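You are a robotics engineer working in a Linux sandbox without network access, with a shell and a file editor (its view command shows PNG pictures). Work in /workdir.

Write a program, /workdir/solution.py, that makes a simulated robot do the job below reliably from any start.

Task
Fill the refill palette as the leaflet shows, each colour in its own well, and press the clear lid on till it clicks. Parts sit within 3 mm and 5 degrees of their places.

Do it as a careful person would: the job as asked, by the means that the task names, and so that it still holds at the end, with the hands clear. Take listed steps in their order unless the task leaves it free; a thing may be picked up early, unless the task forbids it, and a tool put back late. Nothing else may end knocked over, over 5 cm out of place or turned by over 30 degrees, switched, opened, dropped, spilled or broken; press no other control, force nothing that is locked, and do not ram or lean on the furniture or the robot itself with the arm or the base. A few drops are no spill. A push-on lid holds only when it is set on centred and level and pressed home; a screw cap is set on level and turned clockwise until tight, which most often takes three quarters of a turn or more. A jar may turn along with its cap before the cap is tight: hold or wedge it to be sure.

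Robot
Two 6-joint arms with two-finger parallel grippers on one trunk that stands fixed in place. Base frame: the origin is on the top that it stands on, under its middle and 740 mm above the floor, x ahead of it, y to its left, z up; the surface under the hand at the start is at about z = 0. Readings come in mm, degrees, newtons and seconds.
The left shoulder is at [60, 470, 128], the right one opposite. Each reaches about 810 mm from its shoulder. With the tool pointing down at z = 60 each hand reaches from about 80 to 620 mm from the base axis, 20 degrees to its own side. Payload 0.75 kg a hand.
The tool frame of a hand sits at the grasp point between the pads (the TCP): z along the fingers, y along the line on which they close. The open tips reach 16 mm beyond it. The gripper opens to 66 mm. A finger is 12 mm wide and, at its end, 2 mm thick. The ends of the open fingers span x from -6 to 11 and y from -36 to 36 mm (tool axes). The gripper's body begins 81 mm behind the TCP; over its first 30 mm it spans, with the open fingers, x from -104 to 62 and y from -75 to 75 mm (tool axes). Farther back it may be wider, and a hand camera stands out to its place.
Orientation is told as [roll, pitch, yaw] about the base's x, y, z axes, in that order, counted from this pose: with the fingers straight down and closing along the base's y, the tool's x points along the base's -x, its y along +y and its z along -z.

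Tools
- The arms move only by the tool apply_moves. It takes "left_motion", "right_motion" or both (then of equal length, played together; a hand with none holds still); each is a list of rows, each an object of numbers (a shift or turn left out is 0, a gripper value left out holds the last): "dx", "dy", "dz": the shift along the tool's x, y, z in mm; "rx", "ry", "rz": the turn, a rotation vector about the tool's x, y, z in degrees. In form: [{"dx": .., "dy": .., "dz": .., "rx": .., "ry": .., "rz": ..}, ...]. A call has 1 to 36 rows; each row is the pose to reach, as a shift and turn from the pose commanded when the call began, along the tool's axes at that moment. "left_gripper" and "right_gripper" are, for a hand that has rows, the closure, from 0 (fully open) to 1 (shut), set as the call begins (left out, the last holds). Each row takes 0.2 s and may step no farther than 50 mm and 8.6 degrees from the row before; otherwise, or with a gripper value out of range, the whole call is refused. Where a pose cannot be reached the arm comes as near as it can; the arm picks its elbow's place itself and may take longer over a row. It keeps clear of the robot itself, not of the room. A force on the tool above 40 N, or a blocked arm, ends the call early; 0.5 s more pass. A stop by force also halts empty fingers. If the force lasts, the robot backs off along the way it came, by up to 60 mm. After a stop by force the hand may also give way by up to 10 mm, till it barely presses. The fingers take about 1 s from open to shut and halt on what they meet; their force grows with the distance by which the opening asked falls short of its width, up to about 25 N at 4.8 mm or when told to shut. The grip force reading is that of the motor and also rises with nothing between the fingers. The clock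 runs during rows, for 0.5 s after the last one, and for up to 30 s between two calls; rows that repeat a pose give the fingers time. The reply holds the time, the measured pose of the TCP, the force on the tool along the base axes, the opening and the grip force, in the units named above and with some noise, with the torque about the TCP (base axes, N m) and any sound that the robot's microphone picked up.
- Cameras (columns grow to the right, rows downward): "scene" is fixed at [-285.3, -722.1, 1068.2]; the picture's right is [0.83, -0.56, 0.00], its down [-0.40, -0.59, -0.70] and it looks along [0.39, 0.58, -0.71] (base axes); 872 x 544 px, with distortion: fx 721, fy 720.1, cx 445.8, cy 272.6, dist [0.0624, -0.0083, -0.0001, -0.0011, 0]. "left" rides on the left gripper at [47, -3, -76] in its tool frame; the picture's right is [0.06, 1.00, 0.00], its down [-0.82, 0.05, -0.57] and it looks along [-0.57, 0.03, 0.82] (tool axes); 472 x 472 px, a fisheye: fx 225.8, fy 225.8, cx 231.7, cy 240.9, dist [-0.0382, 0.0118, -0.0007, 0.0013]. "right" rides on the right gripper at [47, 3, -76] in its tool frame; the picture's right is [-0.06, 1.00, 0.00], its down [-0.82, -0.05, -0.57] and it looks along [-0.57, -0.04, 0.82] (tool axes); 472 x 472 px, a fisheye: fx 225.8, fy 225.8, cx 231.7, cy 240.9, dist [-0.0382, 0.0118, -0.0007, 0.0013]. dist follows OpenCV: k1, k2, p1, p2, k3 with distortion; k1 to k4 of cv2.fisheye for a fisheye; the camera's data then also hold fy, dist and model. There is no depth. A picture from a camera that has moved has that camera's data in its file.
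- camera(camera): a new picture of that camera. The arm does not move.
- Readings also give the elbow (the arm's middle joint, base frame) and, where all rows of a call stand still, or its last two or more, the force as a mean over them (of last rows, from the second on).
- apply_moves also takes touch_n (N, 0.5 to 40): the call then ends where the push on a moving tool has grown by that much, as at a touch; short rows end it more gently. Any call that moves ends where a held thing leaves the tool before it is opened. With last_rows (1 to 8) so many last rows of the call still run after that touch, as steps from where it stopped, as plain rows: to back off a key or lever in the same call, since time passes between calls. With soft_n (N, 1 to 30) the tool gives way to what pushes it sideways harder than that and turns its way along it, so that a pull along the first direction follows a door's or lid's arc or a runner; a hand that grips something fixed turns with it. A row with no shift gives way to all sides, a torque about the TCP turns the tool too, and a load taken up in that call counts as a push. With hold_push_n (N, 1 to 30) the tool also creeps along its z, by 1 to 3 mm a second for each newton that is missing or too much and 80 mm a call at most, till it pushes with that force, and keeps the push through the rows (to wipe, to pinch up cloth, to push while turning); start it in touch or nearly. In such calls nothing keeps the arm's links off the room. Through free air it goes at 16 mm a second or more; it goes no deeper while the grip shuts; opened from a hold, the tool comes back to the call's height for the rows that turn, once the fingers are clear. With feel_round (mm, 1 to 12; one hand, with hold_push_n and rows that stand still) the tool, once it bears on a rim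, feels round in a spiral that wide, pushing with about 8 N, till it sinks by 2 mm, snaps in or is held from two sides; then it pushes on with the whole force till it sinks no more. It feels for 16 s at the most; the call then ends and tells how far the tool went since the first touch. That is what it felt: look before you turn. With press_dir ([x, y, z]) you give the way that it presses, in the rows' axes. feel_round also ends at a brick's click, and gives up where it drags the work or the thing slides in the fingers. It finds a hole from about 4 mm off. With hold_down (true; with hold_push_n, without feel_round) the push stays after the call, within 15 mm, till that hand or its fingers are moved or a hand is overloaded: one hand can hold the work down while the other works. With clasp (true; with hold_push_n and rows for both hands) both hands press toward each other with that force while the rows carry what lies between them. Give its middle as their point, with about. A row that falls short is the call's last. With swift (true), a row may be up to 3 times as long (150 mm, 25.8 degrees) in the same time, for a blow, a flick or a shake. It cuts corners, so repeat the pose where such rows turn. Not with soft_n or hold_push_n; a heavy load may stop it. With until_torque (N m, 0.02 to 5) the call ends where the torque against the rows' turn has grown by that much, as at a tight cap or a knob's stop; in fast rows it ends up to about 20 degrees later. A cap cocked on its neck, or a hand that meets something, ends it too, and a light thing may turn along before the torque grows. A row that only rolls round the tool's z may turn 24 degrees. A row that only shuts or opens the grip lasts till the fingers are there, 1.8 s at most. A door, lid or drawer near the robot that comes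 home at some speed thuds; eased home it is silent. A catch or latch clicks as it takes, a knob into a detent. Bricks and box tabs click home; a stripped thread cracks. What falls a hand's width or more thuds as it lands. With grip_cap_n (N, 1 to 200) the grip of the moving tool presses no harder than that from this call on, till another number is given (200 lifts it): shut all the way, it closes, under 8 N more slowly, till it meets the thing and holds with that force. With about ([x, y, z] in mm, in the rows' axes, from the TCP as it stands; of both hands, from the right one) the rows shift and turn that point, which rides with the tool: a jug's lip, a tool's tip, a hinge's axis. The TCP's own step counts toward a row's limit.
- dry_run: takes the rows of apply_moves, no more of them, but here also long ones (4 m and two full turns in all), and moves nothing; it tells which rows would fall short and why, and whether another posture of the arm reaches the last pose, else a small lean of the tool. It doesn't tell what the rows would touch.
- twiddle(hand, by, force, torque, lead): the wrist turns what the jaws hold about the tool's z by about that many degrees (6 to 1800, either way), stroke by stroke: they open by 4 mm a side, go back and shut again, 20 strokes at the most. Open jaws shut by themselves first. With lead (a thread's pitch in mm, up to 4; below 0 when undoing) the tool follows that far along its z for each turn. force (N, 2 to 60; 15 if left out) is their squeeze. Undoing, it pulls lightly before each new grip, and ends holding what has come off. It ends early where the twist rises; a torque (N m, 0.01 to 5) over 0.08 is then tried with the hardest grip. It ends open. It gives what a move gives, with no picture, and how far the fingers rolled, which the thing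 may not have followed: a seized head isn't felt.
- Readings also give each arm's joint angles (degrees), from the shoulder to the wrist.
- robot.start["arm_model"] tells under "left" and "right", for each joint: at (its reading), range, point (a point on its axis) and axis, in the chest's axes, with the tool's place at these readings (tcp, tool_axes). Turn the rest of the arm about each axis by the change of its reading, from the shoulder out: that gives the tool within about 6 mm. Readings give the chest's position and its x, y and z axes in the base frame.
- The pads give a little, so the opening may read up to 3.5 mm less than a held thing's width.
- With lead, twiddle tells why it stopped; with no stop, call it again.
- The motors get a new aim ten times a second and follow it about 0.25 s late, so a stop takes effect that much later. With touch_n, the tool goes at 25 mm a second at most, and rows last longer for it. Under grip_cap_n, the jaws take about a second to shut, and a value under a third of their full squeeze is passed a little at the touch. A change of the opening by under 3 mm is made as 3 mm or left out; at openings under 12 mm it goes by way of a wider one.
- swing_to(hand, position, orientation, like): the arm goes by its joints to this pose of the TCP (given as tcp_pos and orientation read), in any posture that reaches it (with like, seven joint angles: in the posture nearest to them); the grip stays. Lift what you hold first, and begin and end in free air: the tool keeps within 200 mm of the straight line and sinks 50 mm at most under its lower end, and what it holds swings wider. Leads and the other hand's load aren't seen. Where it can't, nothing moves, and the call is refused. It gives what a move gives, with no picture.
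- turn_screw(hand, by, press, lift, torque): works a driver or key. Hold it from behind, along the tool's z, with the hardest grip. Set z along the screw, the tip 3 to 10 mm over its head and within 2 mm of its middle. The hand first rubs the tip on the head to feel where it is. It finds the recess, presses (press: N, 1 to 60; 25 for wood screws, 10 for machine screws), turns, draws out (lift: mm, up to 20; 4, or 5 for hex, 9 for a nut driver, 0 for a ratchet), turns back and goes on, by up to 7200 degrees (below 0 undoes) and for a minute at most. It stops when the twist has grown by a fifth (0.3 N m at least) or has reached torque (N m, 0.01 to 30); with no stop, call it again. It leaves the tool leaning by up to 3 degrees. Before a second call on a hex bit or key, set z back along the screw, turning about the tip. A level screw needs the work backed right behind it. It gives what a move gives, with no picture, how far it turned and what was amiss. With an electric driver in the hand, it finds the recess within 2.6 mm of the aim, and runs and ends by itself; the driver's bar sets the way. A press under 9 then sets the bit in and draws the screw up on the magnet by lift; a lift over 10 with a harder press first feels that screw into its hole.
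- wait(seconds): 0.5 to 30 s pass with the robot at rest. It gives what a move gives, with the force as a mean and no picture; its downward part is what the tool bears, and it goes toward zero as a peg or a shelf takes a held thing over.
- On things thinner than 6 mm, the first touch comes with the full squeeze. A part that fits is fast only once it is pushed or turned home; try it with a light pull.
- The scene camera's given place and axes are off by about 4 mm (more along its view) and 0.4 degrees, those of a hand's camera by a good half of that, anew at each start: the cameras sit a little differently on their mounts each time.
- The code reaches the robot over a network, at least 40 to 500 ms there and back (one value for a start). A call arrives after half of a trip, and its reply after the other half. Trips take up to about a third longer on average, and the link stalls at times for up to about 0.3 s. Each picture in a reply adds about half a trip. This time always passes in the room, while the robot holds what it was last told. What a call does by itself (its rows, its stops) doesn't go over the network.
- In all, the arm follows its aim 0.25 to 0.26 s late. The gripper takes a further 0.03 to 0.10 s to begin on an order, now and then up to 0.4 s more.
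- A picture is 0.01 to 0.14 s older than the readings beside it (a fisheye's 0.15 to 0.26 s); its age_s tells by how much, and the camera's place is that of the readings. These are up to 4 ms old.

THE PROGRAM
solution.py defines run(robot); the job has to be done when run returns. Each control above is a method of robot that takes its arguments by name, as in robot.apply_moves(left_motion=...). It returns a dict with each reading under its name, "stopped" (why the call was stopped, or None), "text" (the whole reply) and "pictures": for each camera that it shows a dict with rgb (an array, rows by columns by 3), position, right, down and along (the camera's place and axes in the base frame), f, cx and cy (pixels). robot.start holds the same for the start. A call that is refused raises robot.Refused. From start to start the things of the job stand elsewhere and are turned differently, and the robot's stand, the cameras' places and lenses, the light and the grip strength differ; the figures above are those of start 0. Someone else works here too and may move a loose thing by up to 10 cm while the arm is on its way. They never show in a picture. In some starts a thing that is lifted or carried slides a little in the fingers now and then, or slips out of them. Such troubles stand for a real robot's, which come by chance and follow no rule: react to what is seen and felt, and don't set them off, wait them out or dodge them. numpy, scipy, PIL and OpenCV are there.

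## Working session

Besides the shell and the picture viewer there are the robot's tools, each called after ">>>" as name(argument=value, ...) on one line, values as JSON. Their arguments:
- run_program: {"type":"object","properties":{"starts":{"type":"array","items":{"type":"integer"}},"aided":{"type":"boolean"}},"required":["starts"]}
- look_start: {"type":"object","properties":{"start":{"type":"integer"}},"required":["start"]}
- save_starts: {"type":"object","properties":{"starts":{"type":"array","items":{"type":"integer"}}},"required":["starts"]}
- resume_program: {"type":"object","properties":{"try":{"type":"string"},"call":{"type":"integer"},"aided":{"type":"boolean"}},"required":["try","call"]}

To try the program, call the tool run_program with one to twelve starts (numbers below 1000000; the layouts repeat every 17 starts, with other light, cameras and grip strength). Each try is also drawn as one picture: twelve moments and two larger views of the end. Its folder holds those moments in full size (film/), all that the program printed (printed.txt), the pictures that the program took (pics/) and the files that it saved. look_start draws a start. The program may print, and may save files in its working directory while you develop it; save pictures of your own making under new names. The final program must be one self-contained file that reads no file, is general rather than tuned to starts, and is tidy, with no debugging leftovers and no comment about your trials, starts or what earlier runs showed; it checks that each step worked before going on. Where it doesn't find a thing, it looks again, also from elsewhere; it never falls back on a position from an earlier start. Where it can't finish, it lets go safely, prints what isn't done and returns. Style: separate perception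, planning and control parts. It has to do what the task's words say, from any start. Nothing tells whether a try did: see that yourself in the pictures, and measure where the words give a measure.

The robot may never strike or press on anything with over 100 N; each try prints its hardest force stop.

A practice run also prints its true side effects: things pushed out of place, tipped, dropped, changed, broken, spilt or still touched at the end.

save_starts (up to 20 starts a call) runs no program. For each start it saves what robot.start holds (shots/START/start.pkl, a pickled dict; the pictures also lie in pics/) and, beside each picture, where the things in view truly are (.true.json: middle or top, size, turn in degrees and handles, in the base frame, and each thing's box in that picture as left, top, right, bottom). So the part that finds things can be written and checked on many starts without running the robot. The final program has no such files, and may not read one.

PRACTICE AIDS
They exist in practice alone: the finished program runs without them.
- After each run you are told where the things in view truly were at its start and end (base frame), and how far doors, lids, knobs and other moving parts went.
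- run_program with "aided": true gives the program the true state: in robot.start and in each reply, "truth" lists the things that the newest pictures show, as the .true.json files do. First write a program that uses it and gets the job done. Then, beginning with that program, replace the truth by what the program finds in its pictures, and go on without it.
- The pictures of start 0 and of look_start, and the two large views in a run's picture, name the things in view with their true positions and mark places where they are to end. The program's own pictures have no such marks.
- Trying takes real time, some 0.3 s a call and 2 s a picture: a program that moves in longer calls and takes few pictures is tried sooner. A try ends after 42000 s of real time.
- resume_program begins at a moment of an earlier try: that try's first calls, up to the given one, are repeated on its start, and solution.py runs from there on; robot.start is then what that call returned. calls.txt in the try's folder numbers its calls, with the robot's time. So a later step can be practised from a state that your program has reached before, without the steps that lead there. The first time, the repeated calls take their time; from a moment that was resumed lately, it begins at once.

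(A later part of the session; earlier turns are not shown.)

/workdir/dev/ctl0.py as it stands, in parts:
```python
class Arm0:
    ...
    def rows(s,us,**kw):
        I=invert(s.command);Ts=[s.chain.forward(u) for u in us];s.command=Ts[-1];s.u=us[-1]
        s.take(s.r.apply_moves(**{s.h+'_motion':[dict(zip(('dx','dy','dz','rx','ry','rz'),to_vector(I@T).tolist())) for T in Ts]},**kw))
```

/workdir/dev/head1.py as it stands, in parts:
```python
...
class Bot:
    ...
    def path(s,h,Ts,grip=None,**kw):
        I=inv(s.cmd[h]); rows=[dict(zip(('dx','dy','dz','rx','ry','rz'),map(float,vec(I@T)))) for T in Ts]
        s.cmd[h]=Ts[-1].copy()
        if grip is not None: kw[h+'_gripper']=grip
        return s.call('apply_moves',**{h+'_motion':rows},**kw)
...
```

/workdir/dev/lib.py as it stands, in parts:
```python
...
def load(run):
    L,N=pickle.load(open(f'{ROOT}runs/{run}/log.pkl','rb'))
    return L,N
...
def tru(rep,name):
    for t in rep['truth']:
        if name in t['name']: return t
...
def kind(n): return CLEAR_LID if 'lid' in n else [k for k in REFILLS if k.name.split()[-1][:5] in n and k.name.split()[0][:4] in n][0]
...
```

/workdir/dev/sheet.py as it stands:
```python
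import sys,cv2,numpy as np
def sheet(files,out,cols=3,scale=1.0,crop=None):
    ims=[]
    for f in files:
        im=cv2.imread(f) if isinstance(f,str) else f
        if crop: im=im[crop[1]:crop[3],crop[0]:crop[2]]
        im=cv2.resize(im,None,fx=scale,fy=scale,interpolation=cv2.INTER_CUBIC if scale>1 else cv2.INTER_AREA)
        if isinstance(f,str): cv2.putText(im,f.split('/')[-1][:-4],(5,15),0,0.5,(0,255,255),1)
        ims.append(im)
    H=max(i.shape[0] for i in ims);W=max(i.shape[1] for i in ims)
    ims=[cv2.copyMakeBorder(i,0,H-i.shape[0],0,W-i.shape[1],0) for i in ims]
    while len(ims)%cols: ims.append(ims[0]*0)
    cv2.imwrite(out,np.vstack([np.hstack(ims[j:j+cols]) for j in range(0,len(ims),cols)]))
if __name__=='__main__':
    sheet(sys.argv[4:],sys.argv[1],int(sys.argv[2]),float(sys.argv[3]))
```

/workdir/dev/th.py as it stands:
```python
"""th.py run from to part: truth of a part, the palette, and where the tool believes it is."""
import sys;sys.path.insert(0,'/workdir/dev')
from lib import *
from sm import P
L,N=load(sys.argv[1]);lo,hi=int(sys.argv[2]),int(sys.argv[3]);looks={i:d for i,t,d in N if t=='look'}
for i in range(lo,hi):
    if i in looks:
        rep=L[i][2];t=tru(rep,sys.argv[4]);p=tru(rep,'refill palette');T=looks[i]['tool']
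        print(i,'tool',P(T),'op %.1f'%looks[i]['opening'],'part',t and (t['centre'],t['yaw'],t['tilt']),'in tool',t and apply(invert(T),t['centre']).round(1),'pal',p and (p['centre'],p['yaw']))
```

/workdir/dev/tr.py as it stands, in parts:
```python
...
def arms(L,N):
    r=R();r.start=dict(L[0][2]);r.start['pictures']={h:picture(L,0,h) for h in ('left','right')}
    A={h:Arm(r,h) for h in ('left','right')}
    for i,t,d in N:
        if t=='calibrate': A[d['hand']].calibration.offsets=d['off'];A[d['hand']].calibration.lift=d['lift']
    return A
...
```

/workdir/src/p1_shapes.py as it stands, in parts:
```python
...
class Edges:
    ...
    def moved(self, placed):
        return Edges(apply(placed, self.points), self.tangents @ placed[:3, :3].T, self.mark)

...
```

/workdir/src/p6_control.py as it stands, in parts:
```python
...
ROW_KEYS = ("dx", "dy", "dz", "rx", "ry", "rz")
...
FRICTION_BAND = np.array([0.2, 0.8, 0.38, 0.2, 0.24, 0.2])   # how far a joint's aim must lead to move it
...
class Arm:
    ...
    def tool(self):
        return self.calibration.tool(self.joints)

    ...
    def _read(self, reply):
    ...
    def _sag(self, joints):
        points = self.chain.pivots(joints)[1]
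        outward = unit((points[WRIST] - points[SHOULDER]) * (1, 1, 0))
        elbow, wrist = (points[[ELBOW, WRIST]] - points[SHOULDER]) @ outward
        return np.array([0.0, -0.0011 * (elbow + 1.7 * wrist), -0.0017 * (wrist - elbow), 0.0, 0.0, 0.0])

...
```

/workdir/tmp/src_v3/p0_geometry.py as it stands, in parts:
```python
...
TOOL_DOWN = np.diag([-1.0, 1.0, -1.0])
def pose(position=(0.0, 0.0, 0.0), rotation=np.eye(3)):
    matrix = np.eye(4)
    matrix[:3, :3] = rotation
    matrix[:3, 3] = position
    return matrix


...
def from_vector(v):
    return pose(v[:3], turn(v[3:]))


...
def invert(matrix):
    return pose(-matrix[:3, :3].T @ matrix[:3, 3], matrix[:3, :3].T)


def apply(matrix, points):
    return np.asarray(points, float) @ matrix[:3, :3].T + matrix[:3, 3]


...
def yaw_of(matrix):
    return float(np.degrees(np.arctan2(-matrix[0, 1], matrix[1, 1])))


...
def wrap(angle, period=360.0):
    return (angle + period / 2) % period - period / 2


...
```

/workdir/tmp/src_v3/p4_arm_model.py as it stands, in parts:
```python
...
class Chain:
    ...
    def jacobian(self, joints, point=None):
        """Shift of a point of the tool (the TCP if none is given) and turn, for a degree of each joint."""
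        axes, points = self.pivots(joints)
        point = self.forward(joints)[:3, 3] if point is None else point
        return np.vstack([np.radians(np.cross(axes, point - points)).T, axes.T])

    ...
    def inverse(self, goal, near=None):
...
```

```bash
cd /workdir && cat dev/tr.py; python3 dev/tr.py 021_start110 150-172 | cut -c1-200
```

```text
"""tr.py run from to: the tool, call by call, in the calibrated frame."""
import sys;sys.path.insert(0,'/workdir/dev')
from lib import *
from sm import P,line
class R: pass
def arms(L,N):
    r=R();r.start=dict(L[0][2]);r.start['pictures']={h:picture(L,0,h) for h in ('left','right')}
    A={h:Arm(r,h) for h in ('left','right')}
    for i,t,d in N:
        if t=='calibrate': A[d['hand']].calibration.offsets=d['off'];A[d['hand']].calibration.lift=d['lift']
    return A
if __name__=='__main__':
    L,N=load(sys.argv[1]);A=arms(L,N)
    for rg in sys.argv[2:]:
        lo,hi=map(int,rg.split('-'));last=None
        held=([d['held'] for i,t,d in N if t in('pick_up','line_up') and i<=hi and i<=lo+3] or [pose(FINGERTIP)])[-1]
        for i in range(lo,hi+1):
            name,kw,rep=L[i]
            if name=='camera': print(i,'cam');continue
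            h='left' if 'left_motion' in kw or kw.get('hand')=='left' else 'right';a=A[h];a._read(rep)
            T=a.tool;tv=turn_vector(T[:3,:3]@down_pose(0,0,0,yaw_of(T))[:3,:3].T)
            print(i,'pt',apply(T,held[:3,3]),'yaw %.1f'%yaw_of(T),'lean',tv[:2].round(1),'dq',(a.joints-last if last is not None else a.joints).round(2),'F',rep[h+'_force'],rep['stopped'] or '',len(kw.get(h+'_motion',[])),rep.get('heard') or '')
            last=a.joints
        print()
150 pt [277.6   47.95  18.59] yaw 72.2 lean [-0.9 -0.4] dq [ 60.36  28.65  85.56   4.29  66.5  134.52] F [0.6, -1.9, -0.3]  3 
151 cam
152 pt [276.91  48.76  13.41] yaw 72.1 lean [-0.4 -0.1] dq [ 0.02  0.62  0.01  0.01 -0.06 -0.1 ] F [-0.3, 0.2, 0.5]  3 
153 pt [277.04  48.62  13.04] yaw 72.2 lean [-0.5 -0.2] dq [ 0.03  0.01  0.07 -0.07 -0.15  0.15] F [-1.5, 0.5, -0.6]  3 
154 pt [276.83  48.52  12.84] yaw 72.2 lean [-0.5 -0.2] dq [ 0.03  0.01  0.02  0.   -0.03  0.02] F [-0.5, 0.6, 0.4]  3 
155 cam
156 pt [276.55  51.27  34.31] yaw 92.3 lean [0.2 0.1] dq [-0.04 -1.66 -1.64 -0.03  4.06 20.09] F [-1.6, 1.9, -1.7]  9 
157 cam
158 pt [277.73  48.8   20.39] yaw 91.9 lean [-0.3 -0.1] dq [-0.03  1.18  0.88  0.09 -2.58 -0.44] F [0.0, 0.2, -0.7]  4 
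159 pt [277.93  48.02  18.85] yaw 92.0 lean [-0.6 -0.3] dq [ 0.04  0.01  0.31 -0.04 -0.68  0.11] F [-0.3, 0.9, -0.8]  3 
160 cam
161 pt [277.31  48.72  18.64] yaw 91.6 lean [-0.4 -0.6] dq [ 0.23 -0.14  0.28 -0.48 -0.13  0.13] F [1.2, -2.3, -0.9]  3 
162 pt [276.61  49.54  14.35] yaw 91.6 lean [ 0.1 -0.3] dq [-0.    0.55 -0.06  0.07  0.09 -0.03] F [0.0, 1.1, 0.1]  3 
163 pt [276.58  49.09  13.95] yaw 91.7 lean [ 0.  -0.3] dq [ 0.01  0.03  0.03  0.05 -0.16  0.07] F [-0.1, 0.3, 0.2]  3 
164 pt [276.68  48.98  13.45] yaw 91.8 lean [ 0.  -0.3] dq [-0.01  0.06 -0.    0.   -0.07  0.09] F [-0.7, 0.2, -0.2]  3 
165 pt [276.81  48.86  13.28] yaw 91.8 lean [ 0.  -0.4] dq [ 0.03  0.01  0.01 -0.1  -0.07  0.07] F [1.0, -0.1, 0.1]  3 
166 pt [276.82  48.99  12.88] yaw 91.9 lean [ 0.1 -0.4] dq [ 0.01  0.07 -0.04 -0.04  0.05  0.13] F [-0.2, -0.7, -0.2]  3 
167 pt [276.82  48.99  12.88] yaw 91.9 lean [ 0.1 -0.4] dq [0. 0. 0. 0. 0. 0.] F [-0.4, 0.3, -1.0]  3 
168 pt [276.48  49.    12.05] yaw 92.0 lean [ 0.1 -0.3] dq [-0.01  0.06  0.07  0.11 -0.09  0.04] F [1.1, -1.2, 0.0]  3 
169 pt [276.51  48.98  12.08] yaw 92.0 lean [ 0.1 -0.4] dq [ 0.04 -0.03  0.04 -0.1  -0.06  0.08] F [0.3, 0.9, -0.9]  3 
170 pt [276.71  48.97  11.58] yaw 92.0 lean [ 0.1 -0.4] dq [-0.02  0.06  0.    0.   -0.06 -0.03] F [-0.4, 0.3, -0.2]  3 
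171 pt [276.73  49.11  11.78] yaw 92.1 lean [ 0.2 -0.4] dq [ 0.01  0.02 -0.08 -0.04  0.14  0.14] F [-0.6, 1.2, -1.2]  3 
172 pt [276.83  49.11  11.78] yaw 92.1 lean [ 0.2 -0.4] dq [-0.01  0.01 -0.01 -0.    0.01 -0.01] F [-0.7, 3.1, -1.1]  3 
```

```bash
cd /workdir && cat > dev/z5.py <<'E'
"""Leads of the shoulder in the three-row nudges: lead given (about the modelled sag), what was left, and how far it moved."""
import sys;sys.path.insert(0,'/workdir/dev')
from lib import *
from tr import arms
def nudges(run):
    L,N=load(run);A=arms(L,N);aim={};out=[];tags={}
    for i,t,d in N:
        if t in('sink','settle','press'):
            for j in range(i-d['calls']+1,i+1): tags[j]=t
    for i,(name,kw,rep) in enumerate(L):
        if name=='swing_to':
            h=kw['hand'];A[h]._read(rep);aim[h]=pose(kw['position'],Rotation.from_euler('xyz',kw['orientation'],degrees=True).as_matrix()@TOOL_DOWN)
        if name!='apply_moves': continue
        h='left' if 'left_motion' in kw else 'right';a=A[h];rows=[aim[h]@from_vector([r[k] for k in ROW_KEYS]) for r in kw[h+'_motion']];aim[h]=rows[-1]
        q0=a.joints;a._read(rep);q1=a.joints
        if len(rows)==3 and tags.get(i) in('sink','settle'):
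            push=a.chain.inverse(rows[0],q1);rest=a.chain.inverse(rows[2],q1)
            out.append(dict(i=i,h=h,tag=tags[i],q0=q0,q1=q1,push=push,rest=rest,sag=a._sag(q1),z=a.tool[2,3],F=rep[h+'_force'],rate=a.chain.jacobian(q1)[2,1]))
    return out
if __name__=='__main__':
    lo,hi=int(sys.argv[2]),int(sys.argv[3])
    for o in nudges(sys.argv[1]):
        d=o['push'][1]-o['rest'][1]
        if lo<=o['i']<=hi and abs(d)>.2: print(o['i'],o['h'][0],o['tag'],'z %.0f'%o['z'],'q %.0f %.0f'%tuple(o['q1'][1:3]),'dir %+d'%np.sign(d),'moved %.2f'%(o['q1']-o['q0'])[1],'lead left %.2f'%(o['push']-o['q1']-o['sag'])[1],'half band %.2f'%d,'rest %.2f'%(o['rest']-o['q1']-o['sag'])[1],'rate %.1f'%o['rate'])
E
python3 dev/z5.py 021_start110 25 175
```

```text
30 l settle z 29 q -22 154 dir -1 moved -1.15 lead left -0.49 half band -0.80 rest 0.31 rate -2.9
31 l sink z 23 q -20 154 dir +1 moved 2.07 lead left 0.39 half band 0.80 rest -0.41 rate -2.8
41 l sink z 35 q 28 89 dir +1 moved 1.05 lead left 0.88 half band 0.80 rest 0.08 rate -7.9
42 l sink z 34 q 28 89 dir +1 moved 0.23 lead left 1.05 half band 0.80 rest 0.25 rate -7.9
43 l sink z 33 q 28 88 dir +1 moved 0.10 lead left 0.96 half band 0.80 rest 0.16 rate -7.9
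44 l sink z 34 q 28 88 dir +1 moved 0.01 lead left 1.00 half band 0.80 rest 0.20 rate -7.9
45 l sink z 33 q 28 88 dir +1 moved 0.06 lead left 1.15 half band 0.80 rest 0.35 rate -7.9
57 l sink z 29 q 9 120 dir +1 moved 0.49 lead left 0.97 half band 0.80 rest 0.17 rate -5.8
64 l settle z 44 q 33 78 dir -1 moved -0.23 lead left -0.84 half band -0.80 rest -0.04 rate -8.5
68 l sink z 37 q 33 78 dir +1 moved 0.92 lead left 0.93 half band 0.80 rest 0.13 rate -8.5
69 l sink z 38 q 34 78 dir +1 moved 0.02 lead left 0.95 half band 0.80 rest 0.15 rate -8.5
70 l sink z 37 q 34 78 dir +1 moved 0.06 lead left 1.09 half band 0.80 rest 0.29 rate -8.5
71 l sink z 35 q 34 78 dir +1 moved 0.18 lead left 1.16 half band 0.80 rest 0.36 rate -8.5
72 l sink z 34 q 34 78 dir +1 moved 0.23 lead left 0.86 half band 0.80 rest 0.06 rate -8.5
73 l sink z 34 q 34 78 dir +1 moved 0.06 lead left 0.87 half band 0.80 rest 0.07 rate -8.5
84 l settle z 34 q -6 138 dir -1 moved -0.62 lead left -0.48 half band -0.80 rest 0.32 rate -4.4
85 l sink z 27 q -5 138 dir +1 moved 1.61 lead left 0.43 half band 0.80 rest -0.37 rate -4.3
92 l settle z 45 q 41 64 dir +1 moved 0.17 lead left 0.95 half band 0.80 rest 0.15 rate -9.2
95 l sink z 37 q 41 64 dir +1 moved 0.66 lead left 1.12 half band 0.80 rest 0.32 rate -9.2
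96 l sink z 36 q 41 64 dir +1 moved 0.03 lead left 1.08 half band 0.80 rest 0.28 rate -9.2
97 l sink z 34 q 41 65 dir +1 moved 0.05 lead left 1.00 half band 0.80 rest 0.20 rate -9.2
98 l sink z 33 q 42 64 dir +1 moved 0.20 lead left 0.99 half band 0.80 rest 0.19 rate -9.2
99 l sink z 32 q 41 65 dir +1 moved -0.08 lead left 1.13 half band 0.80 rest 0.33 rate -9.1
100 l sink z 32 q 41 65 dir +1 moved -0.08 lead left 1.04 half band 0.80 rest 0.24 rate -9.1
111 l settle z 30 q -4 136 dir -1 moved -0.82 lead left -0.57 half band -0.80 rest 0.23 rate -4.6
112 l sink z 24 q -2 136 dir +1 moved 1.39 lead left 0.70 half band 0.80 rest -0.10 rate -4.5
122 l sink z 37 q 23 96 dir +1 moved 0.89 lead left 1.09 half band 0.80 rest 0.29 rate -7.5
123 l sink z 36 q 23 96 dir +1 moved 0.09 lead left 1.17 half band 0.80 rest 0.37 rate -7.5
124 l sink z 34 q 24 96 dir +1 moved 0.28 lead left 0.92 half band 0.80 rest 0.12 rate -7.5
125 l sink z 33 q 24 96 dir +1 moved 0.16 lead left 1.10 half band 0.80 rest 0.30 rate -7.5
126 l sink z 33 q 24 96 dir +1 moved -0.02 lead left 1.13 half band 0.80 rest 0.33 rate -7.5
127 l sink z 33 q 24 96 dir +1 moved 0.03 lead left 1.24 half band 0.80 rest 0.44 rate -7.5
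138 l settle z 34 q -15 147 dir -1 moved -1.21 lead left -0.25 half band -0.80 rest 0.55 rate -3.5
139 l settle z 31 q -14 147 dir +1 moved 0.82 lead left 0.54 half band 0.80 rest -0.26 rate -3.5
140 l sink z 28 q -13 147 dir +1 moved 0.82 lead left 0.57 half band 0.75 rest -0.17 rate -3.5
149 l settle z 41 q 29 86 dir -1 moved -0.28 lead left -0.71 half band -0.75 rest 0.04 rate -8.2
152 l sink z 36 q 29 86 dir +1 moved 0.62 lead left 1.09 half band 0.73 rest 0.37 rate -8.1
153 l sink z 36 q 29 86 dir +1 moved 0.01 lead left 1.08 half band 0.73 rest 0.35 rate -8.1
154 l sink z 36 q 29 86 dir +1 moved 0.01 lead left 1.16 half band 0.73 rest 0.43 rate -8.1
161 l settle z 42 q 29 85 dir -1 moved -0.14 lead left -0.88 half band -0.73 rest -0.16 rate -8.1
162 l sink z 37 q 29 85 dir +1 moved 0.55 lead left 1.24 half band 0.73 rest 0.51 rate -8.1
163 l sink z 37 q 29 85 dir +1 moved 0.03 lead left 1.25 half band 0.73 rest 0.52 rate -8.1
164 l sink z 37 q 29 85 dir +1 moved 0.06 lead left 1.31 half band 0.73 rest 0.58 rate -8.1
165 l sink z 36 q 29 85 dir +1 moved 0.01 lead left 1.16 half band 0.73 rest 0.44 rate -8.1
166 l sink z 36 q 29 85 dir +1 moved 0.07 lead left 1.22 half band 0.73 rest 0.49 rate -8.1
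167 l sink z 36 q 29 85 dir +1 moved 0.00 lead left 1.11 half band 0.73 rest 0.38 rate -8.1
168 l sink z 35 q 29 85 dir +1 moved 0.06 lead left 1.18 half band 0.73 rest 0.45 rate -8.1
169 l sink z 35 q 29 86 dir +1 moved -0.03 lead left 1.03 half band 0.73 rest 0.30 rate -8.1
170 l sink z 35 q 30 86 dir +1 moved 0.06 lead left 1.09 half band 0.73 rest 0.36 rate -8.1
171 l sink z 35 q 30 85 dir +1 moved 0.02 lead left 0.93 half band 0.73 rest 0.20 rate -8.1
172 l sink z 35 q 30 85 dir +1 moved 0.01 lead left 1.10 half band 0.73 rest 0.37 rate -8.1
```

```bash
cd /workdir && cat > dev/z6.py <<'E'
import sys;sys.path.insert(0,'/workdir/dev')
from z5 import *
R=[]
for run in sys.argv[1:]:
    L,N=load(run);lu={i for i,t,d in N if t=='line_up'}
    held=np.zeros(len(L),bool);st=None;first={}
    for i,t,d in N:
        if t=='pick_up': st=i
        if t in('check_seated','recover','put_in_place') and st: held[st:i]=True;st=None
    for o in nudges(run):
        d=o['push']-o['rest'];o.update(run=run,held=held[o['i']],first=(o['i']-1) in lu,dir=np.sign(d)*(np.abs(d)>FRICTION_BAND/3),moved=o['q1']-o['q0'],left=o['push']-o['q1']-o['sag']);R.append(o)
    del L
pickle.dump(R,open('tmp/z6.pkl','wb'))
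E
python3 dev/z6.py $(ls runs | grep "^02[01]"); cat > dev/z7.py <<'E'
import pickle,numpy as np
np.set_printoptions(precision=2,suppress=True,linewidth=200)
R=pickle.load(open('/workdir/tmp/z6.pkl','rb'))
free=[o for o in R if (o['tag']=='settle' or not o['held'])]
for j,nm in enumerate(('swivel','shoulder','elbow','forearm','wrist','roll')):
  for d in (1,-1):
    F=[o for o in free if o['dir'][j]==d and o['moved'][j]*d>.1]
    r=np.array([-o['rate'] for o in F]);l=np.array([o['left'][j]*d for o in F]);m=np.array([abs(o['moved'][j]) for o in F])
    X=np.c_[np.ones_like(r),r,np.minimum(m,1.5)];c=np.linalg.lstsq(X,l,rcond=None)[0];res=l-X@c
    g={}
    for o,e in zip(F,res): g.setdefault((o['run'],o['h']),[]).append(e)
    gm=np.array([np.mean(v) for v in g.values() if len(v)>=4]);gs=np.sqrt(np.mean([np.var(v,ddof=1) for v in g.values() if len(v)>=4]))
    print(nm,d,len(F),'mean %.2f sd %.2f'%(l.mean(),l.std()),'fit',c.round(3),'res %.2f between %.2f within %.2f'%(res.std(),gm.std(),gs))
print()
for lo,hi in ((2,4),(4,5),(5,6),(6,7),(7,8),(8,9),(9,12)):
    row=[]
    for sel in (lambda o:(o['tag']=='settle' or not o['held']) and o['dir'][1]==1 and o['moved'][1]>.1,lambda o:(o['tag']=='settle' or not o['held']) and o['dir'][1]==-1 and o['moved'][1]<-.1,lambda o:o['first'],lambda o:o['tag']=='settle' and o['dir'][1]==1 and o['moved'][1]<.1):
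        l=np.array([o['left'][1] for o in R if sel(o) and lo<=-o['rate']<hi]);row.append('n%3d %5.2f sd %.2f'%(len(l),l.mean(),l.std()) if len(l) else ' '*18)
    print(lo,hi,' | '.join(row))
E
python3 dev/z7.py
```

```text
swivel 1 207 mean 0.16 sd 0.08 fit [ 0.41 -0.02 -0.53] res 0.07 between 0.05 within 0.06
swivel -1 174 mean 0.12 sd 0.08 fit [ 0.4  -0.02 -0.64] res 0.07 between 0.04 within 0.06
shoulder 1 329 mean 0.67 sd 0.20 fit [ 0.67  0.03 -0.2 ] res 0.15 between 0.06 within 0.15
shoulder -1 334 mean 0.77 sd 0.21 fit [ 0.6   0.04 -0.24] res 0.13 between 0.06 within 0.13
elbow 1 681 mean 0.38 sd 0.22 fit [ 0.62 -0.01 -0.37] res 0.19 between 0.09 within 0.18
elbow -1 215 mean 0.29 sd 0.21 fit [ 0.39  0.01 -0.68] res 0.16 between 0.08 within 0.13
forearm 1 214 mean 0.13 sd 0.09 fit [ 0.41 -0.02 -0.59] res 0.06 between 0.04 within 0.06
forearm -1 179 mean 0.10 sd 0.09 fit [ 0.4  -0.01 -0.75] res 0.07 between 0.04 within 0.06
wrist 1 281 mean 0.14 sd 0.17 fit [ 0.27  0.01 -0.65] res 0.14 between 0.07 within 0.11
wrist -1 713 mean 0.18 sd 0.20 fit [ 0.43 -0.02 -0.14] res 0.19 between 0.09 within 0.18
roll 1 23 mean 0.26 sd 0.12 fit [ 0.64 -0.04 -0.26] res 0.12 between nan within nan
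roll -1 17 mean 0.18 sd 0.16 fit [ 0.73 -0.04 -0.5 ] res 0.10 between nan within nan

2 4 n 56  0.61 sd 0.23 | n 36 -0.57 sd 0.17 |                    |                   
4 5 n 93  0.55 sd 0.13 | n 58 -0.58 sd 0.15 |                    |                   
5 6 n 71  0.69 sd 0.14 | n 41 -0.63 sd 0.11 |                    |                   
6 7 n 64  0.72 sd 0.14 | n 31 -0.74 sd 0.10 | n  5  0.87 sd 0.11 |                   
7 8 n  9  0.80 sd 0.11 | n 50 -0.83 sd 0.13 | n 62  0.95 sd 0.16 | n  3  0.88 sd 0.07
8 9 n  4  0.91 sd 0.13 | n 48 -0.91 sd 0.10 | n116  1.05 sd 0.17 | n 10  1.03 sd 0.11
9 12 n 32  0.95 sd 0.19 | n 70 -0.98 sd 0.16 | n117  1.02 sd 0.22 | n 29  0.98 sd 0.11
numpy/_core/fromnumeric.py:3860: RuntimeWarning: Mean of empty slice.
  return _methods._mean(a, axis=axis, dtype=dtype,
numpy/_core/_methods.py:144: RuntimeWarning: invalid value encountered in scalar divide
  ret = ret.dtype.type(ret / rcount)
numpy/_core/_methods.py:222: RuntimeWarning: Degrees of freedom <= 0 for slice
  ret = _var(a, axis=axis, dtype=dtype, out=out, ddof=ddof,
numpy/_core/_methods.py:180: RuntimeWarning: invalid value encountered in divide
  arrmean = um.true_divide(arrmean, div, out=arrmean,
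numpy/_core/_methods.py:214: RuntimeWarning: invalid value encountered in scalar divide
  ret = ret.dtype.type(ret / rcount)
```

```bash
cd /workdir && cat > dev/z8.py <<'E'
"""Twist of carried bars and square pans as the pictures show it, and as the truth has it."""
import sys;sys.path.insert(0,'/workdir/dev')
from lib import *
for run in sys.argv[1:]:
    L,N=load(run);looks={i:d for i,t,d in N if t=='look'};st=None;rows=[]
    for i,t,d in N:
        if t=='pick_up': st=i;part=d['part'];rows.append([part,d['hand'],[],[],0])
        if t in('check_seated','recover','put_in_place'): st=None
        if t=='line_up' and st: rows[-1][4]+=1
        if st and t=='follow_palette' and d['fit'] and i>st:
            tp=[e for a,u,e in N if a==i and u=='track_part' and e['fit'] and e['part']==part and e['guess'][2,3]>12 and abs(e['guess'][2,3]-looks[i]['tool'][2,3]+23)<6]
            if not tp or looks[i]['opening']>kind(part).shape.grip_width+1: continue
            e=max(tp,key=lambda e:e['fit']['count']);rows[-1][2].append(wrap(yaw_of(e['fit']['pose'])-yaw_of(e['guess']),90))
            tt=[x for x in L[i][2]['truth'] if part.split()[-1][:5] in x['name'] and part.split()[0][:4] in x['name']];p=tru(L[i][2],'refill palette')
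            if tt and p: rows[-1][3].append(wrap(tt[0]['yaw']-p['yaw']-(yaw_of(e['guess'])-yaw_of(d['fit']['pose'])),90))
    print(run[4:],' | '.join('%s %s seen %.1f~%.1f true %.1f n%d'%(r[0][:5],r[1][0],np.mean(r[2]),np.std(r[2]),np.mean(r[3]),r[4]) for r in rows if 'eye' not in r[0] and 'lid' not in r[0] and r[2] and r[3]))
E
python3 dev/z8.py $(ls runs | grep "^02[01]")
```

```text
start10 pink  l seen 0.0~0.0 true 0.8 n1 | orang l seen 0.1~0.0 true -0.4 n1 | brush r seen -0.9~0.0 true -0.9 n1 | lip g r seen 0.0~0.3 true -0.4 n1
start12 pink  l seen 0.5~0.1 true 0.3 n1 | orang l seen 0.1~0.1 true 0.1 n1 | brush r seen -0.3~0.2 true 0.2 n1 | lip g r seen -0.2~0.5 true 0.1 n1 | lip g l seen 0.0~0.1 true 0.6 n1
start15 pink  l seen -0.2~0.1 true -0.1 n1 | orang l seen 0.2~0.0 true 1.1 n1 | brush r seen -0.1~0.0 true 0.1 n1 | lip g r seen -0.4~0.0 true 0.0 n1
start16 pink  l seen -0.2~0.1 true 0.0 n1 | orang l seen -0.3~0.1 true 0.0 n1 | brush r seen -0.3~0.0 true -0.4 n1 | lip g r seen -0.9~0.2 true -0.6 n1
start2 pink  l seen -0.0~0.0 true 0.2 n1 | orang l seen 0.2~0.0 true 0.2 n1 | brush l seen -0.1~0.0 true -0.5 n1 | lip g r seen -0.3~0.3 true -0.1 n1
start4 pink  l seen 0.1~0.0 true 0.1 n1 | orang l seen -0.3~0.1 true 0.2 n1 | brush r seen 0.0~0.0 true -0.3 n1 | lip g r seen -0.8~0.4 true 0.3 n1
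start5 pink  l seen 0.8~0.0 true 1.0 n1 | orang l seen 0.2~0.1 true -0.0 n2 | brush r seen -0.0~0.2 true -0.1 n1 | lip g r seen -1.2~0.3 true 0.0 n1
start6 pink  l seen -0.4~0.1 true 0.1 n1 | orang l seen -0.4~0.2 true 0.5 n1 | brush l seen 0.0~0.0 true 0.1 n1 | lip g r seen -0.4~0.1 true -0.1 n1
start8 pink  l seen -0.3~0.1 true -0.9 n1 | orang l seen 0.4~0.0 true -0.0 n1 | brush r seen -0.1~0.1 true -0.7 n2 | lip g r seen 0.4~0.1 true -0.6 n1
start9 pink  l seen -0.4~0.1 true -0.1 n1 | orang l seen 0.0~0.0 true 0.1 n1 | brush r seen 0.0~0.2 true 0.0 n1 | lip g r seen 0.3~0.1 true -0.1 n1
start100 pink  l seen 0.1~0.0 true -0.1 n1 | orang l seen -0.0~0.1 true 0.1 n2 | brush r seen -0.2~0.0 true -0.4 n1 | lip g r seen -0.3~0.1 true -0.1 n1
start101 pink  l seen -0.4~0.0 true 0.0 n1 | orang l seen 0.0~0.1 true 0.2 n1 | brush r seen 0.0~0.1 true 0.1 n1 | lip g r seen -0.5~0.4 true 0.0 n1
start102 pink  l seen -0.1~0.0 true 0.1 n1 | orang l seen 0.2~0.1 true -0.5 n1 | brush l seen 0.3~0.2 true -0.4 n6 | brush l seen -0.0~0.2 true -0.7 n1 | lip g r seen -0.2~0.2 true -0.5 n1
start103 pink  l seen -0.1~0.1 true -0.3 n1 | orang l seen -0.0~0.0 true 0.3 n1 | brush r seen -0.2~0.0 true 0.1 n1 | lip g r seen -0.5~0.1 true -0.1 n1
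start104 pink  l seen 0.2~0.0 true -0.3 n1 | orang l seen 0.2~0.0 true 0.9 n1 | brush l seen 0.3~0.1 true 0.7 n2 | lip g r seen -0.6~0.5 true -0.1 n1
start105 pink  l seen 0.1~0.1 true -0.5 n1 | orang l seen 0.7~0.2 true 0.3 n1 | brush r seen -0.2~0.2 true -0.8 n1 | lip g r seen 0.2~0.1 true 0.1 n1
start106 pink  l seen 0.5~0.1 true 0.1 n1 | orang l seen 0.1~0.4 true 0.3 n1 | brush r seen -0.3~0.0 true -0.1 n1 | lip g r seen -0.0~0.2 true 0.1 n1
start107 pink  l seen 0.2~0.0 true -0.3 n1 | orang l seen -0.2~0.0 true -0.9 n1 | brush r seen -0.3~0.2 true -0.2 n1 | lip g r seen 0.3~0.6 true -0.5 n1 | lip g r seen -0.4~0.4 true -0.3 n6 | lip g r seen -0.4~0.6 true 0.1 n4
start108 pink  l seen -0.1~0.2 true 0.1 n1 | orang l seen -0.4~0.2 true 0.3 n1 | brush l seen 0.8~0.0 true 0.9 n1 | lip g r seen 0.2~0.0 true 0.1 n1
start109 pink  l seen -0.1~0.1 true 0.2 n1 | orang l seen 0.9~0.1 true -0.1 n1 | brush r seen -0.0~0.1 true -0.2 n1 | lip g r seen -1.1~0.2 true -0.1 n4
start110 pink  l seen 0.2~0.1 true 0.1 n3 | orang l seen -0.0~0.1 true 0.1 n1 | brush r seen -0.2~0.0 true 0.1 n1 | lip g r seen 0.2~0.3 true 0.3 n1
start111 pink  l seen 0.2~0.1 true 0.8 n1 | orang l seen -0.4~0.2 true 0.2 n1 | brush r seen 0.7~0.5 true 0.2 n1 | lip g r seen -0.3~0.2 true 0.2 n1
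```

```bash
cd /workdir && python3 dev/sm.py 021_start102 300 420 | cut -c1-150 | grep -v settle | head -24; python3 dev/th.py 021_start102 300 365 brush | cut -c1-150; python3 dev/tr.py 021_start102 314-319 330-335 | cut -c1-200
```

```text
 302     0 crossing (97.3 -106.9 -1.0 y38.0 t0.1)
 307   453 sink left -4.0 at [  96.5  -107.14    1.99] calls 1
 310   456 pick_up brush left held (1.6 -0.0 19.4 y-0.0 t0.0) op 10.9 calls 12
 316     0 line_up (267.4 -43.7 9.9 y173.7 t0.1) held (1.7 0.0 19.2 y-0.0 t0.0) calls 6
 319   475 sink left 2.0 at [267.28 -43.45  12.51] calls 3
 332   488 line_up (267.0 -43.1 10.4 y173.6 t0.1) held (2.5 0.0 17.7 y-0.0 t0.0) calls 12
 335   492 sink left 3.2 at [267.53 -44.07  14.11] calls 3
 354   512 line_up (268.4 -43.1 10.0 y173.7 t0.1) held (2.8 0.0 17.3 y-0.0 t0.0) calls 18
 358   517 sink left 3.9 at [269.01 -44.64  14.45] calls 4
 366   524 line_up (266.3 -43.9 10.1 y173.7 t0.1) held (2.6 0.0 17.6 y-0.0 t0.0) calls 7
 369   528 sink left 3.5 at [266.72 -45.26  15.56] calls 3
 378     0 line_up (268.1 -44.7 9.8 y173.7 t0.1) held (2.6 0.0 17.6 y-0.0 t0.0) calls 8
 381   540 sink left 3.9 at [268.14 -44.71  14.24] calls 3
 387     0 line_up (266.7 -42.8 10.1 y173.7 t0.1) held (2.4 0.0 18.0 y-0.0 t0.0) calls 5
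 391   549 sink left 3.4 at [266.44 -43.44  13.98] calls 4
 392     0 recover {}
 398   566 sink left 2.7 at [  96.69 -105.12    1.76] calls 3
 400   569 put_in_place {'part': 'brush'}
 404     0 crossing (96.2 -104.9 0.6 y38.8 t0.1)
 408   578 sink left -0.1 at [  95.64 -104.92    6.09] calls 2
 411   582 pick_up brush left held (1.5 -0.0 23.3 y-0.0 t0.0) op 10.9 calls 11
 419     0 line_up (267.4 -43.3 10.3 y173.7 t0.1) held (1.5 0.0 22.9 y-0.0 t0.0) calls 8
 420   600 sink left 1.0 at [266.96 -43.48  11.8 ] calls 1
300 tool (131.0 -82.2 70.7 y39.8 t0.2) op 21.8 part ([93.0, -104.0, 6.0], 38.0, 0) in tool [43.1  7.8 64.7] pal ([299.0, -1.0, 7.0], -6.0)
302 tool (97.6 -105.4 36.5 y37.8 t0.1) op 21.8 part ([93.0, -104.0, 6.0], 38.0, 0) in tool [ 2.8  3.9 30.5] pal ([299.0, -1.0, 7.0], -6.0)
309 tool (98.8 -105.3 19.7 y38.5 t0.1) op 10.9 part ([92.0, -103.0, 6.0], 38.0, 0) in tool [ 3.9  6.  13.7] pal ([299.0, -1.0, 7.0], -6.0)
313 tool (267.4 -43.1 57.3 y174.0 t0.2) op 10.9 part ([265.0, -41.0, 45.0], 174.0, 1) in tool [-2.7 -1.9 12.3] pal ([299.0, -1.0, 7.0], -6.0)
316 tool (266.0 -43.9 36.6 y174.0 t0.8) op 10.9 part ([264.0, -42.0, 25.0], 174.0, 1) in tool [-2.3 -1.9 11.6] pal ([299.0, -1.0, 7.0], -6.0)
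320 tool (265.6 -43.2 31.7 y174.0 t0.1) op 10.9 part ([263.0, -41.0, 20.0], 174.0, 0) in tool [-2.8 -2.  11.7] pal ([299.0, -1.0, 7.0], -6.0)
322 tool (263.6 -43.9 58.3 y173.5 t0.5) op 10.9 part ([261.0, -42.0, 46.0], 173.0, 1) in tool [-2.9 -1.7 12.3] pal ([299.0, -1.0, 7.0], -6.0)
327 tool (265.8 -44.8 36.3 y173.7 t0.7) op 10.9 part ([263.0, -43.0, 24.0], 174.0, 1) in tool [-3.1 -1.7 12.2] pal ([299.0, -1.0, 7.0], -6.0)
336 tool (265.0 -43.8 31.8 y173.5 t0.1) op 10.9 part ([263.0, -42.0, 20.0], 173.0, 0) in tool [-2.2 -1.5 11.8] pal ([299.0, -1.0, 7.0], -6.0)
338 tool (264.9 -43.2 55.3 y173.7 t0.2) op 10.9 part ([262.0, -42.0, 43.0], 174.0, 1) in tool [-3.1 -0.9 12.3] pal ([299.0, -1.0, 7.0], -6.0)
343 tool (265.8 -42.5 37.5 y174.0 t0.7) op 10.9 part ([264.0, -41.0, 25.0], 174.0, 1) in tool [-2.  -1.5 12.4] pal ([299.0, -1.0, 7.0], -6.0)
359 tool (266.2 -44.3 31.7 y173.7 t0.3) op 10.9 part ([264.0, -42.0, 20.0], 173.0, 1) in tool [-2.5 -2.  11.7] pal ([299.0, -1.0, 7.0], -6.0)
361 tool (264.1 -44.1 52.4 y173.5 t0.2) op 10.9 part ([262.0, -42.0, 40.0], 173.0, 0) in tool [-2.3 -1.9 12.4] pal ([299.0, -1.0, 7.0], -6.0)
364 tool (264.2 -45.1 35.8 y173.8 t0.9) op 10.9 part ([262.0, -44.0, 24.0], 174.0, 1) in tool [-2.4 -1.1 11.7] pal ([299.0, -1.0, 7.0], -6.0)
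314 pt [266.81 -43.51  19.52] yaw 173.8 lean [-0.2  0. ] dq [  69.41   46.31   54.17   -2.87   80.01 -121.69] F [2.0, -6.1, 0.1]  4 
315 pt [267.77 -44.35  17.44] yaw 174.0 lean [-0.7 -0.3] dq [-0.03 -0.23  0.84 -0.09 -1.24  0.13] F [0.4, -5.0, -0.7]  3 
316 cam
317 pt [267.28 -43.48  12.42] yaw 174.0 lean [-0.2 -0.1] dq [ 0.02  0.59 -0.14 -0.01  0.13  0.03] F [-0.4, 1.0, 1.3]  3 
318 pt [267.28 -43.45  12.41] yaw 174.0 lean [-0.1 -0.1] dq [ 0.02  0.08 -0.15 -0.05  0.15  0.03] F [0.1, 0.0, 1.6]  3 
319 pt [267.28 -43.45  12.51] yaw 174.0 lean [-0.1 -0.1] dq [-0.   -0.01 -0.01  0.    0.01 -0.  ] F [-0.1, -0.6, 0.6]  3 

330 pt [267.41 -43.19  18.72] yaw 173.5 lean [-0.5 -0.3] dq [  69.49   45.81   55.55   -3.07   78.64 -121.91] F [0.6, -1.1, -1.0]  3 
331 pt [267.18 -43.56  20.01] yaw 173.6 lean [-0.4 -0.2] dq [ 0.02  0.14 -0.52  0.04  0.52  0.09] F [0.0, -2.4, -0.2]  3 
332 pt [267.29 -43.9   20.23] yaw 173.6 lean [-0.5 -0.2] dq [-0.02 -0.01 -0.03  0.05 -0.05 -0.03] F [0.3, -1.6, -0.8]  3 
333 pt [267.22 -43.44  14.6 ] yaw 173.5 lean [ 0. -0.] dq [-0.01  0.76 -0.33 -0.01  0.15 -0.09] F [-2.1, 5.2, -0.3]  3 
334 pt [267.32 -43.74  14.3 ] yaw 173.6 lean [ 0. -0.] dq [ 0.    0.11 -0.14  0.    0.04  0.1 ] F [-0.1, 0.6, -1.1]  3 
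335 pt [267.53 -44.07  14.11] yaw 173.5 lean [-0.1  0. ] dq [-0.03  0.02 -0.    0.05 -0.11 -0.14] F [-0.9, -1.4, 2.4]  3 
```

```bash
cd /workdir && python3 dev/tr.py 021_start102 301-310 | cut -c1-200; python3 dev/z5.py 021_start102 296 310; python3 - <<'E'
import sys;sys.path.insert(0,'/workdir/dev')
from lib import *
rows=[]
for run in [r for r in sorted(os.listdir('runs')) if r[:3] in('020','021')]:
    L,N=load(run);last=None;looks={i:d for i,t,d in N if t=='look'}
    for i,t,d in N:
        if t=='sink': last=d
        if t=='pick_up':
            c=max(k for k in looks if k<=i);part=d['part'];nx=[k for k in looks if k>i][:2]
            tt=[[x for x in L[k][2]['truth'] if part.split()[-1][:5] in x['name'] and part.split()[0][:4] in x['name']] for k in nx]
            if 'lid' in part or not all(tt): continue
            true=np.mean([apply(invert(looks[k]['tool']),x[0]['centre'])[2] for k,x in zip(nx,tt)])+kind(part).shape.height/2
            rows.append((last['left'],d['held'][2,3]-17.4,true-17.4,run,part))
    del L
a=np.array([r[:3] for r in rows]);print(len(a),a.mean(0),a.std(0),'err',(a[:,2]-a[:,1]).mean(),(a[:,2]-a[:,1]).std())
print(np.percentile(a[:,0],[0,1,5,25,50,75,95,100]))
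for nm in('eyesh','blush','brush','gloss'):
    b=np.array([r[:3] for r in rows if nm in r[4]]);print(nm,'true hang',np.percentile(b[:,2],[0,5,25,50,75,95,100]),'err',(b[:,2]-b[:,1]).mean().round(1),(b[:,2]-b[:,1]).std().round(1))
for r in rows:
    if r[0]<-2 or abs(r[2]-r[1])>2.2: print(np.round(r[:3],1),r[3:],end=' ; ')
E
```

```text
301 pt [  93.59 -108.46   14.46] yaw 37.8 lean [0.1 0.1] dq [ 87.45  54.2   39.6   -2.79  86.91 120.36] F [0.3, -8.1, 0.0]  6 
302 cam
303 pt [  94.14 -108.07    5.55] yaw 38.1 lean [0.  0.1] dq [-0.03  0.03  1.65 -0.05 -1.75  0.25] F [-0.7, 5.0, -0.6]  4 
304 pt [  94.34 -111.38    6.22] yaw 38.1 lean [-0.8 -0. ] dq [ 0.01  0.05 -0.21 -0.01 -0.64  0.01] F [0.2, -5.4, -0.1]  3 
305 pt [  94.51 -108.43    2.74] yaw 38.4 lean [-0.1 -0.1] dq [-0.   -0.04  0.73 -0.09 -0.05  0.23] F [-0.6, -2.4, -0.2]  3 
306 pt [  94.86 -109.98    5.18] yaw 38.5 lean [-0.5 -0.1] dq [-0.03 -0.02 -0.43  0.02  0.09  0.15] F [-0.1, -5.8, 1.4]  3 
307 pt [  94.92 -108.41   -2.65] yaw 38.5 lean [-0.1 -0. ] dq [-0.03  0.36  0.8   0.03 -0.72 -0.08] F [0.8, -7.8, 0.9]  3 
308 pt [  94.91 -108.41   -2.35] yaw 38.5 lean [-0.1 -0. ] dq [-0.   -0.01 -0.03  0.    0.05 -0.  ] F [-0.4, -2.6, 0.0]  6 
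309 cam
310 pt [  92.28 -109.25   31.82] yaw 38.3 lean [ 0.  -0.1] dq [ 0.29 -0.51 -5.55 -0.07  6.13  0.08] F [-0.1, -9.0, 0.8]  4 

307 l sink z 19 q 55 42 dir +1 moved 0.36 lead left 1.13 half band 1.02 rest 0.12 rate -10.0
227 [-0.81  5.96  6.45] [0.77 0.87 1.25] err 0.4868430062845817 0.8538460493072919
[-4.01 -2.6  -2.04 -1.27 -0.83 -0.33  0.47  0.76]
eyesh true hang [ 3.98  5.13  6.19  6.66  7.25  8.04 10.23] err 0.6 0.7
blush true hang [ 3.24  4.18  6.06  6.83  7.92  9.21 10.65] err 0.5 1.1
brush true hang [0.55 3.13 4.49 5.33 5.96 7.44 8.55] err 0.2 1.1
gloss true hang [3.9  4.55 5.11 5.75 6.2  7.04 7.44] err 0.2 0.7
[-2.4  4.6  5. ] ('020_start10', 'gold eyeshadow') ; [-0.5  6.5  9.3] ('020_start16', 'teal eyeshadow') ; [-0.8  6.1 10.2] ('020_start2', 'gold eyeshadow') ; [-0.   6.   8.6] ('020_start2', 'brush') ; [-2.   5.   5.3] ('020_start5', 'cream eyeshadow') ; [ 0.4  7.4 10.3] ('020_start9', 'orange blusher') ; [-1.2  5.8  8.1] ('021_start100', 'pink blusher') ; [-0.4  6.6  9.2] ('021_start100', 'orange blusher') ; [-2.1  4.9  5.6] ('021_start101', 'black eyeshadow') ; [-2.5  4.5  5.7] ('021_start102', 'black eyeshadow') ; [-2.9  4.1  4.9] ('021_start102', 'orange blusher') ; [-4.   2.   0.5] ('021_start102', 'brush') ; [ 0.5  7.5 10.6] ('021_start103', 'orange blusher') ; [-2.3  4.7  6. ] ('021_start104', 'teal eyeshadow') ; [-2.   5.   5.7] ('021_start104', 'purple eyeshadow') ; [-2.5  4.5  4. ] ('021_start104', 'black eyeshadow') ; [-2.5  4.5  3.5] ('021_start104', 'orange blusher') ; [-2.6  3.4  5.7] ('021_start104', 'brush') ; [-2.2  4.8  3.2] ('021_start106', 'orange blusher') ; [-2.   4.9  5.7] ('021_start107', 'black eyeshadow') ; [-2.5  3.5  3. ] ('021_start107', 'brush') ; [-0.6  6.4  9. ] ('021_start110', 'orange blusher') ; 
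```

```bash
cd /workdir && python3 dev/sm.py 021_start107 300 500 | cut -c1-130 | grep -v settle | head -30; python3 dev/th.py 021_start107 300 392 gloss | cut -c1-150
```

```text
 308   476 line_up (353.6 -12.1 9.8 y9.7 t0.1) held (2.0 -0.0 23.0 y-0.0 t0.0) calls 15
 310   479 sink left -0.3 at [353.67 -12.24   9.99] calls 2
 310   479 sink left 0.7 at [353.67 -12.24   9.99] calls 0
 315     0 crossing (51.1 -43.9 13.5 y0.3 t0.1)
 315     0 recover {}
 316   487 put_in_place {'part': 'lip gloss'}
 333     0 crossing (354.0 -11.8 11.7 y-172.1 t0.2)
 338   538 sink left -1.2 at [354.68 -10.54  16.56] calls 2
 341   542 pick_up lip gloss right held (2.6 0.0 22.2 y-0.0 t0.0) op 10.9 calls 25
 354     0 line_up (353.5 -12.0 9.3 y9.5 t0.1) held (2.7 0.0 22.7 y-0.0 t0.0) calls 13
 358   568 sink left 2.7 at [352.79 -11.54  13.98] calls 4
 368   578 line_up (353.6 -11.9 9.5 y9.5 t0.1) held (2.9 0.0 21.8 y-0.0 t0.0) calls 9
 371   582 sink left 3.9 at [354.44 -11.22  13.91] calls 3
 377     0 line_up (354.0 -11.0 9.4 y9.6 t0.1) held (2.4 -0.0 22.8 y-0.0 t0.0) calls 5
 380   591 sink left 2.9 at [353.81 -12.21  12.75] calls 3
 387     0 line_up (353.0 -12.9 9.3 y9.5 t0.1) held (2.4 -0.0 22.6 y-0.0 t0.0) calls 6
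 390   600 sink left 2.4 at [352.22 -12.55  12.17] calls 3
 405   616 line_up (354.5 -12.6 9.1 y9.5 t0.1) held (2.9 -0.0 21.7 y-0.0 t0.0) calls 14
 409   621 sink left 4.1 at [353.89 -12.42  13.73] calls 4
 418     0 line_up (352.4 -11.6 9.6 y9.4 t0.1) held (2.5 -0.0 22.2 y-0.0 t0.0) calls 8
 422   635 sink left 1.4 at [352.95 -12.03  11.57] calls 4
 424   638 sink left 2.3 at [353.15 -11.89  11.38] calls 2
 429     0 crossing (51.5 -43.3 13.5 y0.4 t0.1)
 429     0 recover {}
 430   646 put_in_place {'part': 'lip gloss'}
 435     0 crossing (354.1 -11.1 11.2 y-170.5 t0.2)
 437   663 sink left 0.5 at [353.45  -9.7   17.68] calls 1
 440   667 pick_up lip gloss right held (4.0 0.0 23.9 y-0.0 t0.0) op 10.9 calls 10
 457   693 line_up (353.8 -10.7 9.5 y10.1 t0.1) held (4.0 0.0 22.9 y-0.0 t0.0) calls 17
 461   698 sink left 4.0 at [355.07 -10.19  13.94] calls 4
300 tool (356.8 -10.9 42.2 y9.3 t0.7) op 10.9 part ([363.0, -17.0, 26.0], 9.0, 1) in tool [-5.  -7.1 16.2] pal ([303.0, 17.0, 7.0], 10.0)
313 tool (356.7 -11.3 54.3 y9.5 t0.4) op 17.7 part ([361.0, -18.0, 16.0], 10.0, 0) in tool [-3.3 -7.2 38.3] pal ([303.0, 17.0, 7.0], 10.0)
315 tool (387.3 -47.9 75.9 y-50.6 t0.1) op 17.7 part ([361.0, -18.0, 16.0], 10.0, 0) in tool [39.9 -1.3 59.8] pal ([303.0, 17.0, 7.0], 10.0)
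319 tool (303.9 -19.8 78.5 y-170.2 t0.3) op 21.8 part ([361.0, -18.0, 16.0], 10.0, 0) in tool [56.5  8.3 62.6] pal ([303.0, 17.0, 7.0], 10.0)
321 tool (302.0 -19.6 129.6 y-170.1 t0.3) op 21.8 part ([361.0, -18.0, 16.0], 10.0, 0) in tool [ 57.9   8.9 113.8] pal ([303.0, 17.0, 7.0], 10.0)
324 tool (200.4 -169.3 129.2 y-0.1 t0.6) op 21.8 part ([361.0, -18.0, 16.0], 10.0, 0) in tool [-159.6  150.6  115.5] pal ([303.0, 17.0, 7.0], 10.0)
326 tool (321.3 -221.1 126.8 y0.1 t0.3) op 21.8 part ([361.0, -18.0, 16.0], 10.0, 0) in tool [-40.  203.5 109.9] pal ([303.0, 17.0, 7.0], 10.0)
328 tool (321.0 -20.0 129.4 y0.1 t0.2) op 21.8 part ([361.0, -18.0, 16.0], 10.0, 0) in tool [-40.    1.5 113.5] pal ([303.0, 17.0, 7.0], 10.0)
331 tool (303.6 -21.6 77.5 y-170.6 t0.2) op 21.8 part ([361.0, -18.0, 16.0], 10.0, 0) in tool [57.4  5.8 61.3] pal ([303.0, 17.0, 7.0], 10.0)
333 tool (351.8 -13.7 51.0 y-171.0 t0.2) op 21.8 part ([361.0, -18.0, 16.0], 10.0, 0) in tool [ 8.3  5.7 35.1] pal ([303.0, 17.0, 7.0], 10.0)
340 tool (352.5 -11.5 34.0 y-171.7 t0.3) op 10.9 part ([361.0, -17.0, 16.0], 9.0, 0) in tool [ 7.5  6.7 18.1] pal ([303.0, 17.0, 7.0], 10.0)
344 tool (357.2 -12.9 55.4 y9.4 t0.5) op 10.9 part ([363.0, -19.0, 37.0], -170.0, 0) in tool [-4.8 -6.9 18.4] pal ([302.0, 17.0, 7.0], 10.0)
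354 tool (356.6 -10.9 41.9 y9.7 t0.8) op 10.9 part ([362.0, -17.0, 24.0], -170.0, 1) in tool [-4.1 -7.1 17.9] pal ([302.0, 17.0, 7.0], 10.0)
359 tool (355.5 -11.1 36.6 y9.8 t0.3) op 10.9 part ([361.0, -17.0, 19.0], -170.0, 3) in tool [-4.5 -6.8 17.6] pal ([302.0, 17.0, 7.0], 10.0)
361 tool (356.2 -12.0 58.7 y9.4 t0.5) op 10.9 part ([362.0, -18.0, 41.0], -171.0, 4) in tool [-4.7 -7.  17.7] pal ([302.0, 17.0, 7.0], 10.0)
367 tool (356.7 -10.7 42.9 y9.5 t0.9) op 10.9 part ([362.0, -16.0, 25.0], -171.0, 4) in tool [-4.2 -6.3 17.8] pal ([302.0, 17.0, 7.0], 10.0)
372 tool (357.3 -10.6 35.7 y9.7 t0.3) op 10.9 part ([363.0, -17.0, 18.0], -170.0, 4) in tool [-4.6 -7.2 17.7] pal ([302.0, 17.0, 7.0], 10.0)
374 tool (355.7 -10.5 58.9 y9.7 t0.2) op 10.9 part ([361.0, -17.0, 41.0], -170.0, 4) in tool [-4.2 -7.4 17.9] pal ([302.0, 17.0, 7.0], 10.0)
377 tool (356.7 -10.1 39.7 y9.4 t0.5) op 10.9 part ([363.0, -16.0, 22.0], -171.0, 5) in tool [-5.1 -6.9 17.7] pal ([302.0, 17.0, 7.0], 10.0)
381 tool (356.2 -11.7 35.6 y9.3 t0.2) op 10.9 part ([362.0, -18.0, 18.0], -170.0, 4) in tool [-4.7 -7.1 17.6] pal ([302.0, 17.0, 7.0], 10.0)
383 tool (355.3 -10.8 58.8 y9.5 t0.3) op 10.9 part ([361.0, -16.0, 41.0], -170.0, 4) in tool [-4.8 -6.2 17.8] pal ([302.0, 17.0, 7.0], 10.0)
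387 tool (355.6 -11.5 42.0 y9.1 t0.8) op 10.9 part ([361.0, -17.0, 25.0], -171.0, 5) in tool [-4.3 -6.5 17. ] pal ([302.0, 17.0, 7.0], 10.0)
391 tool (354.5 -12.3 34.8 y9.2 t0.2) op 10.9 part ([360.0, -18.0, 17.0], -171.0, 2) in tool [-4.5 -6.6 17.8] pal ([302.0, 17.0, 7.0], 10.0)
```

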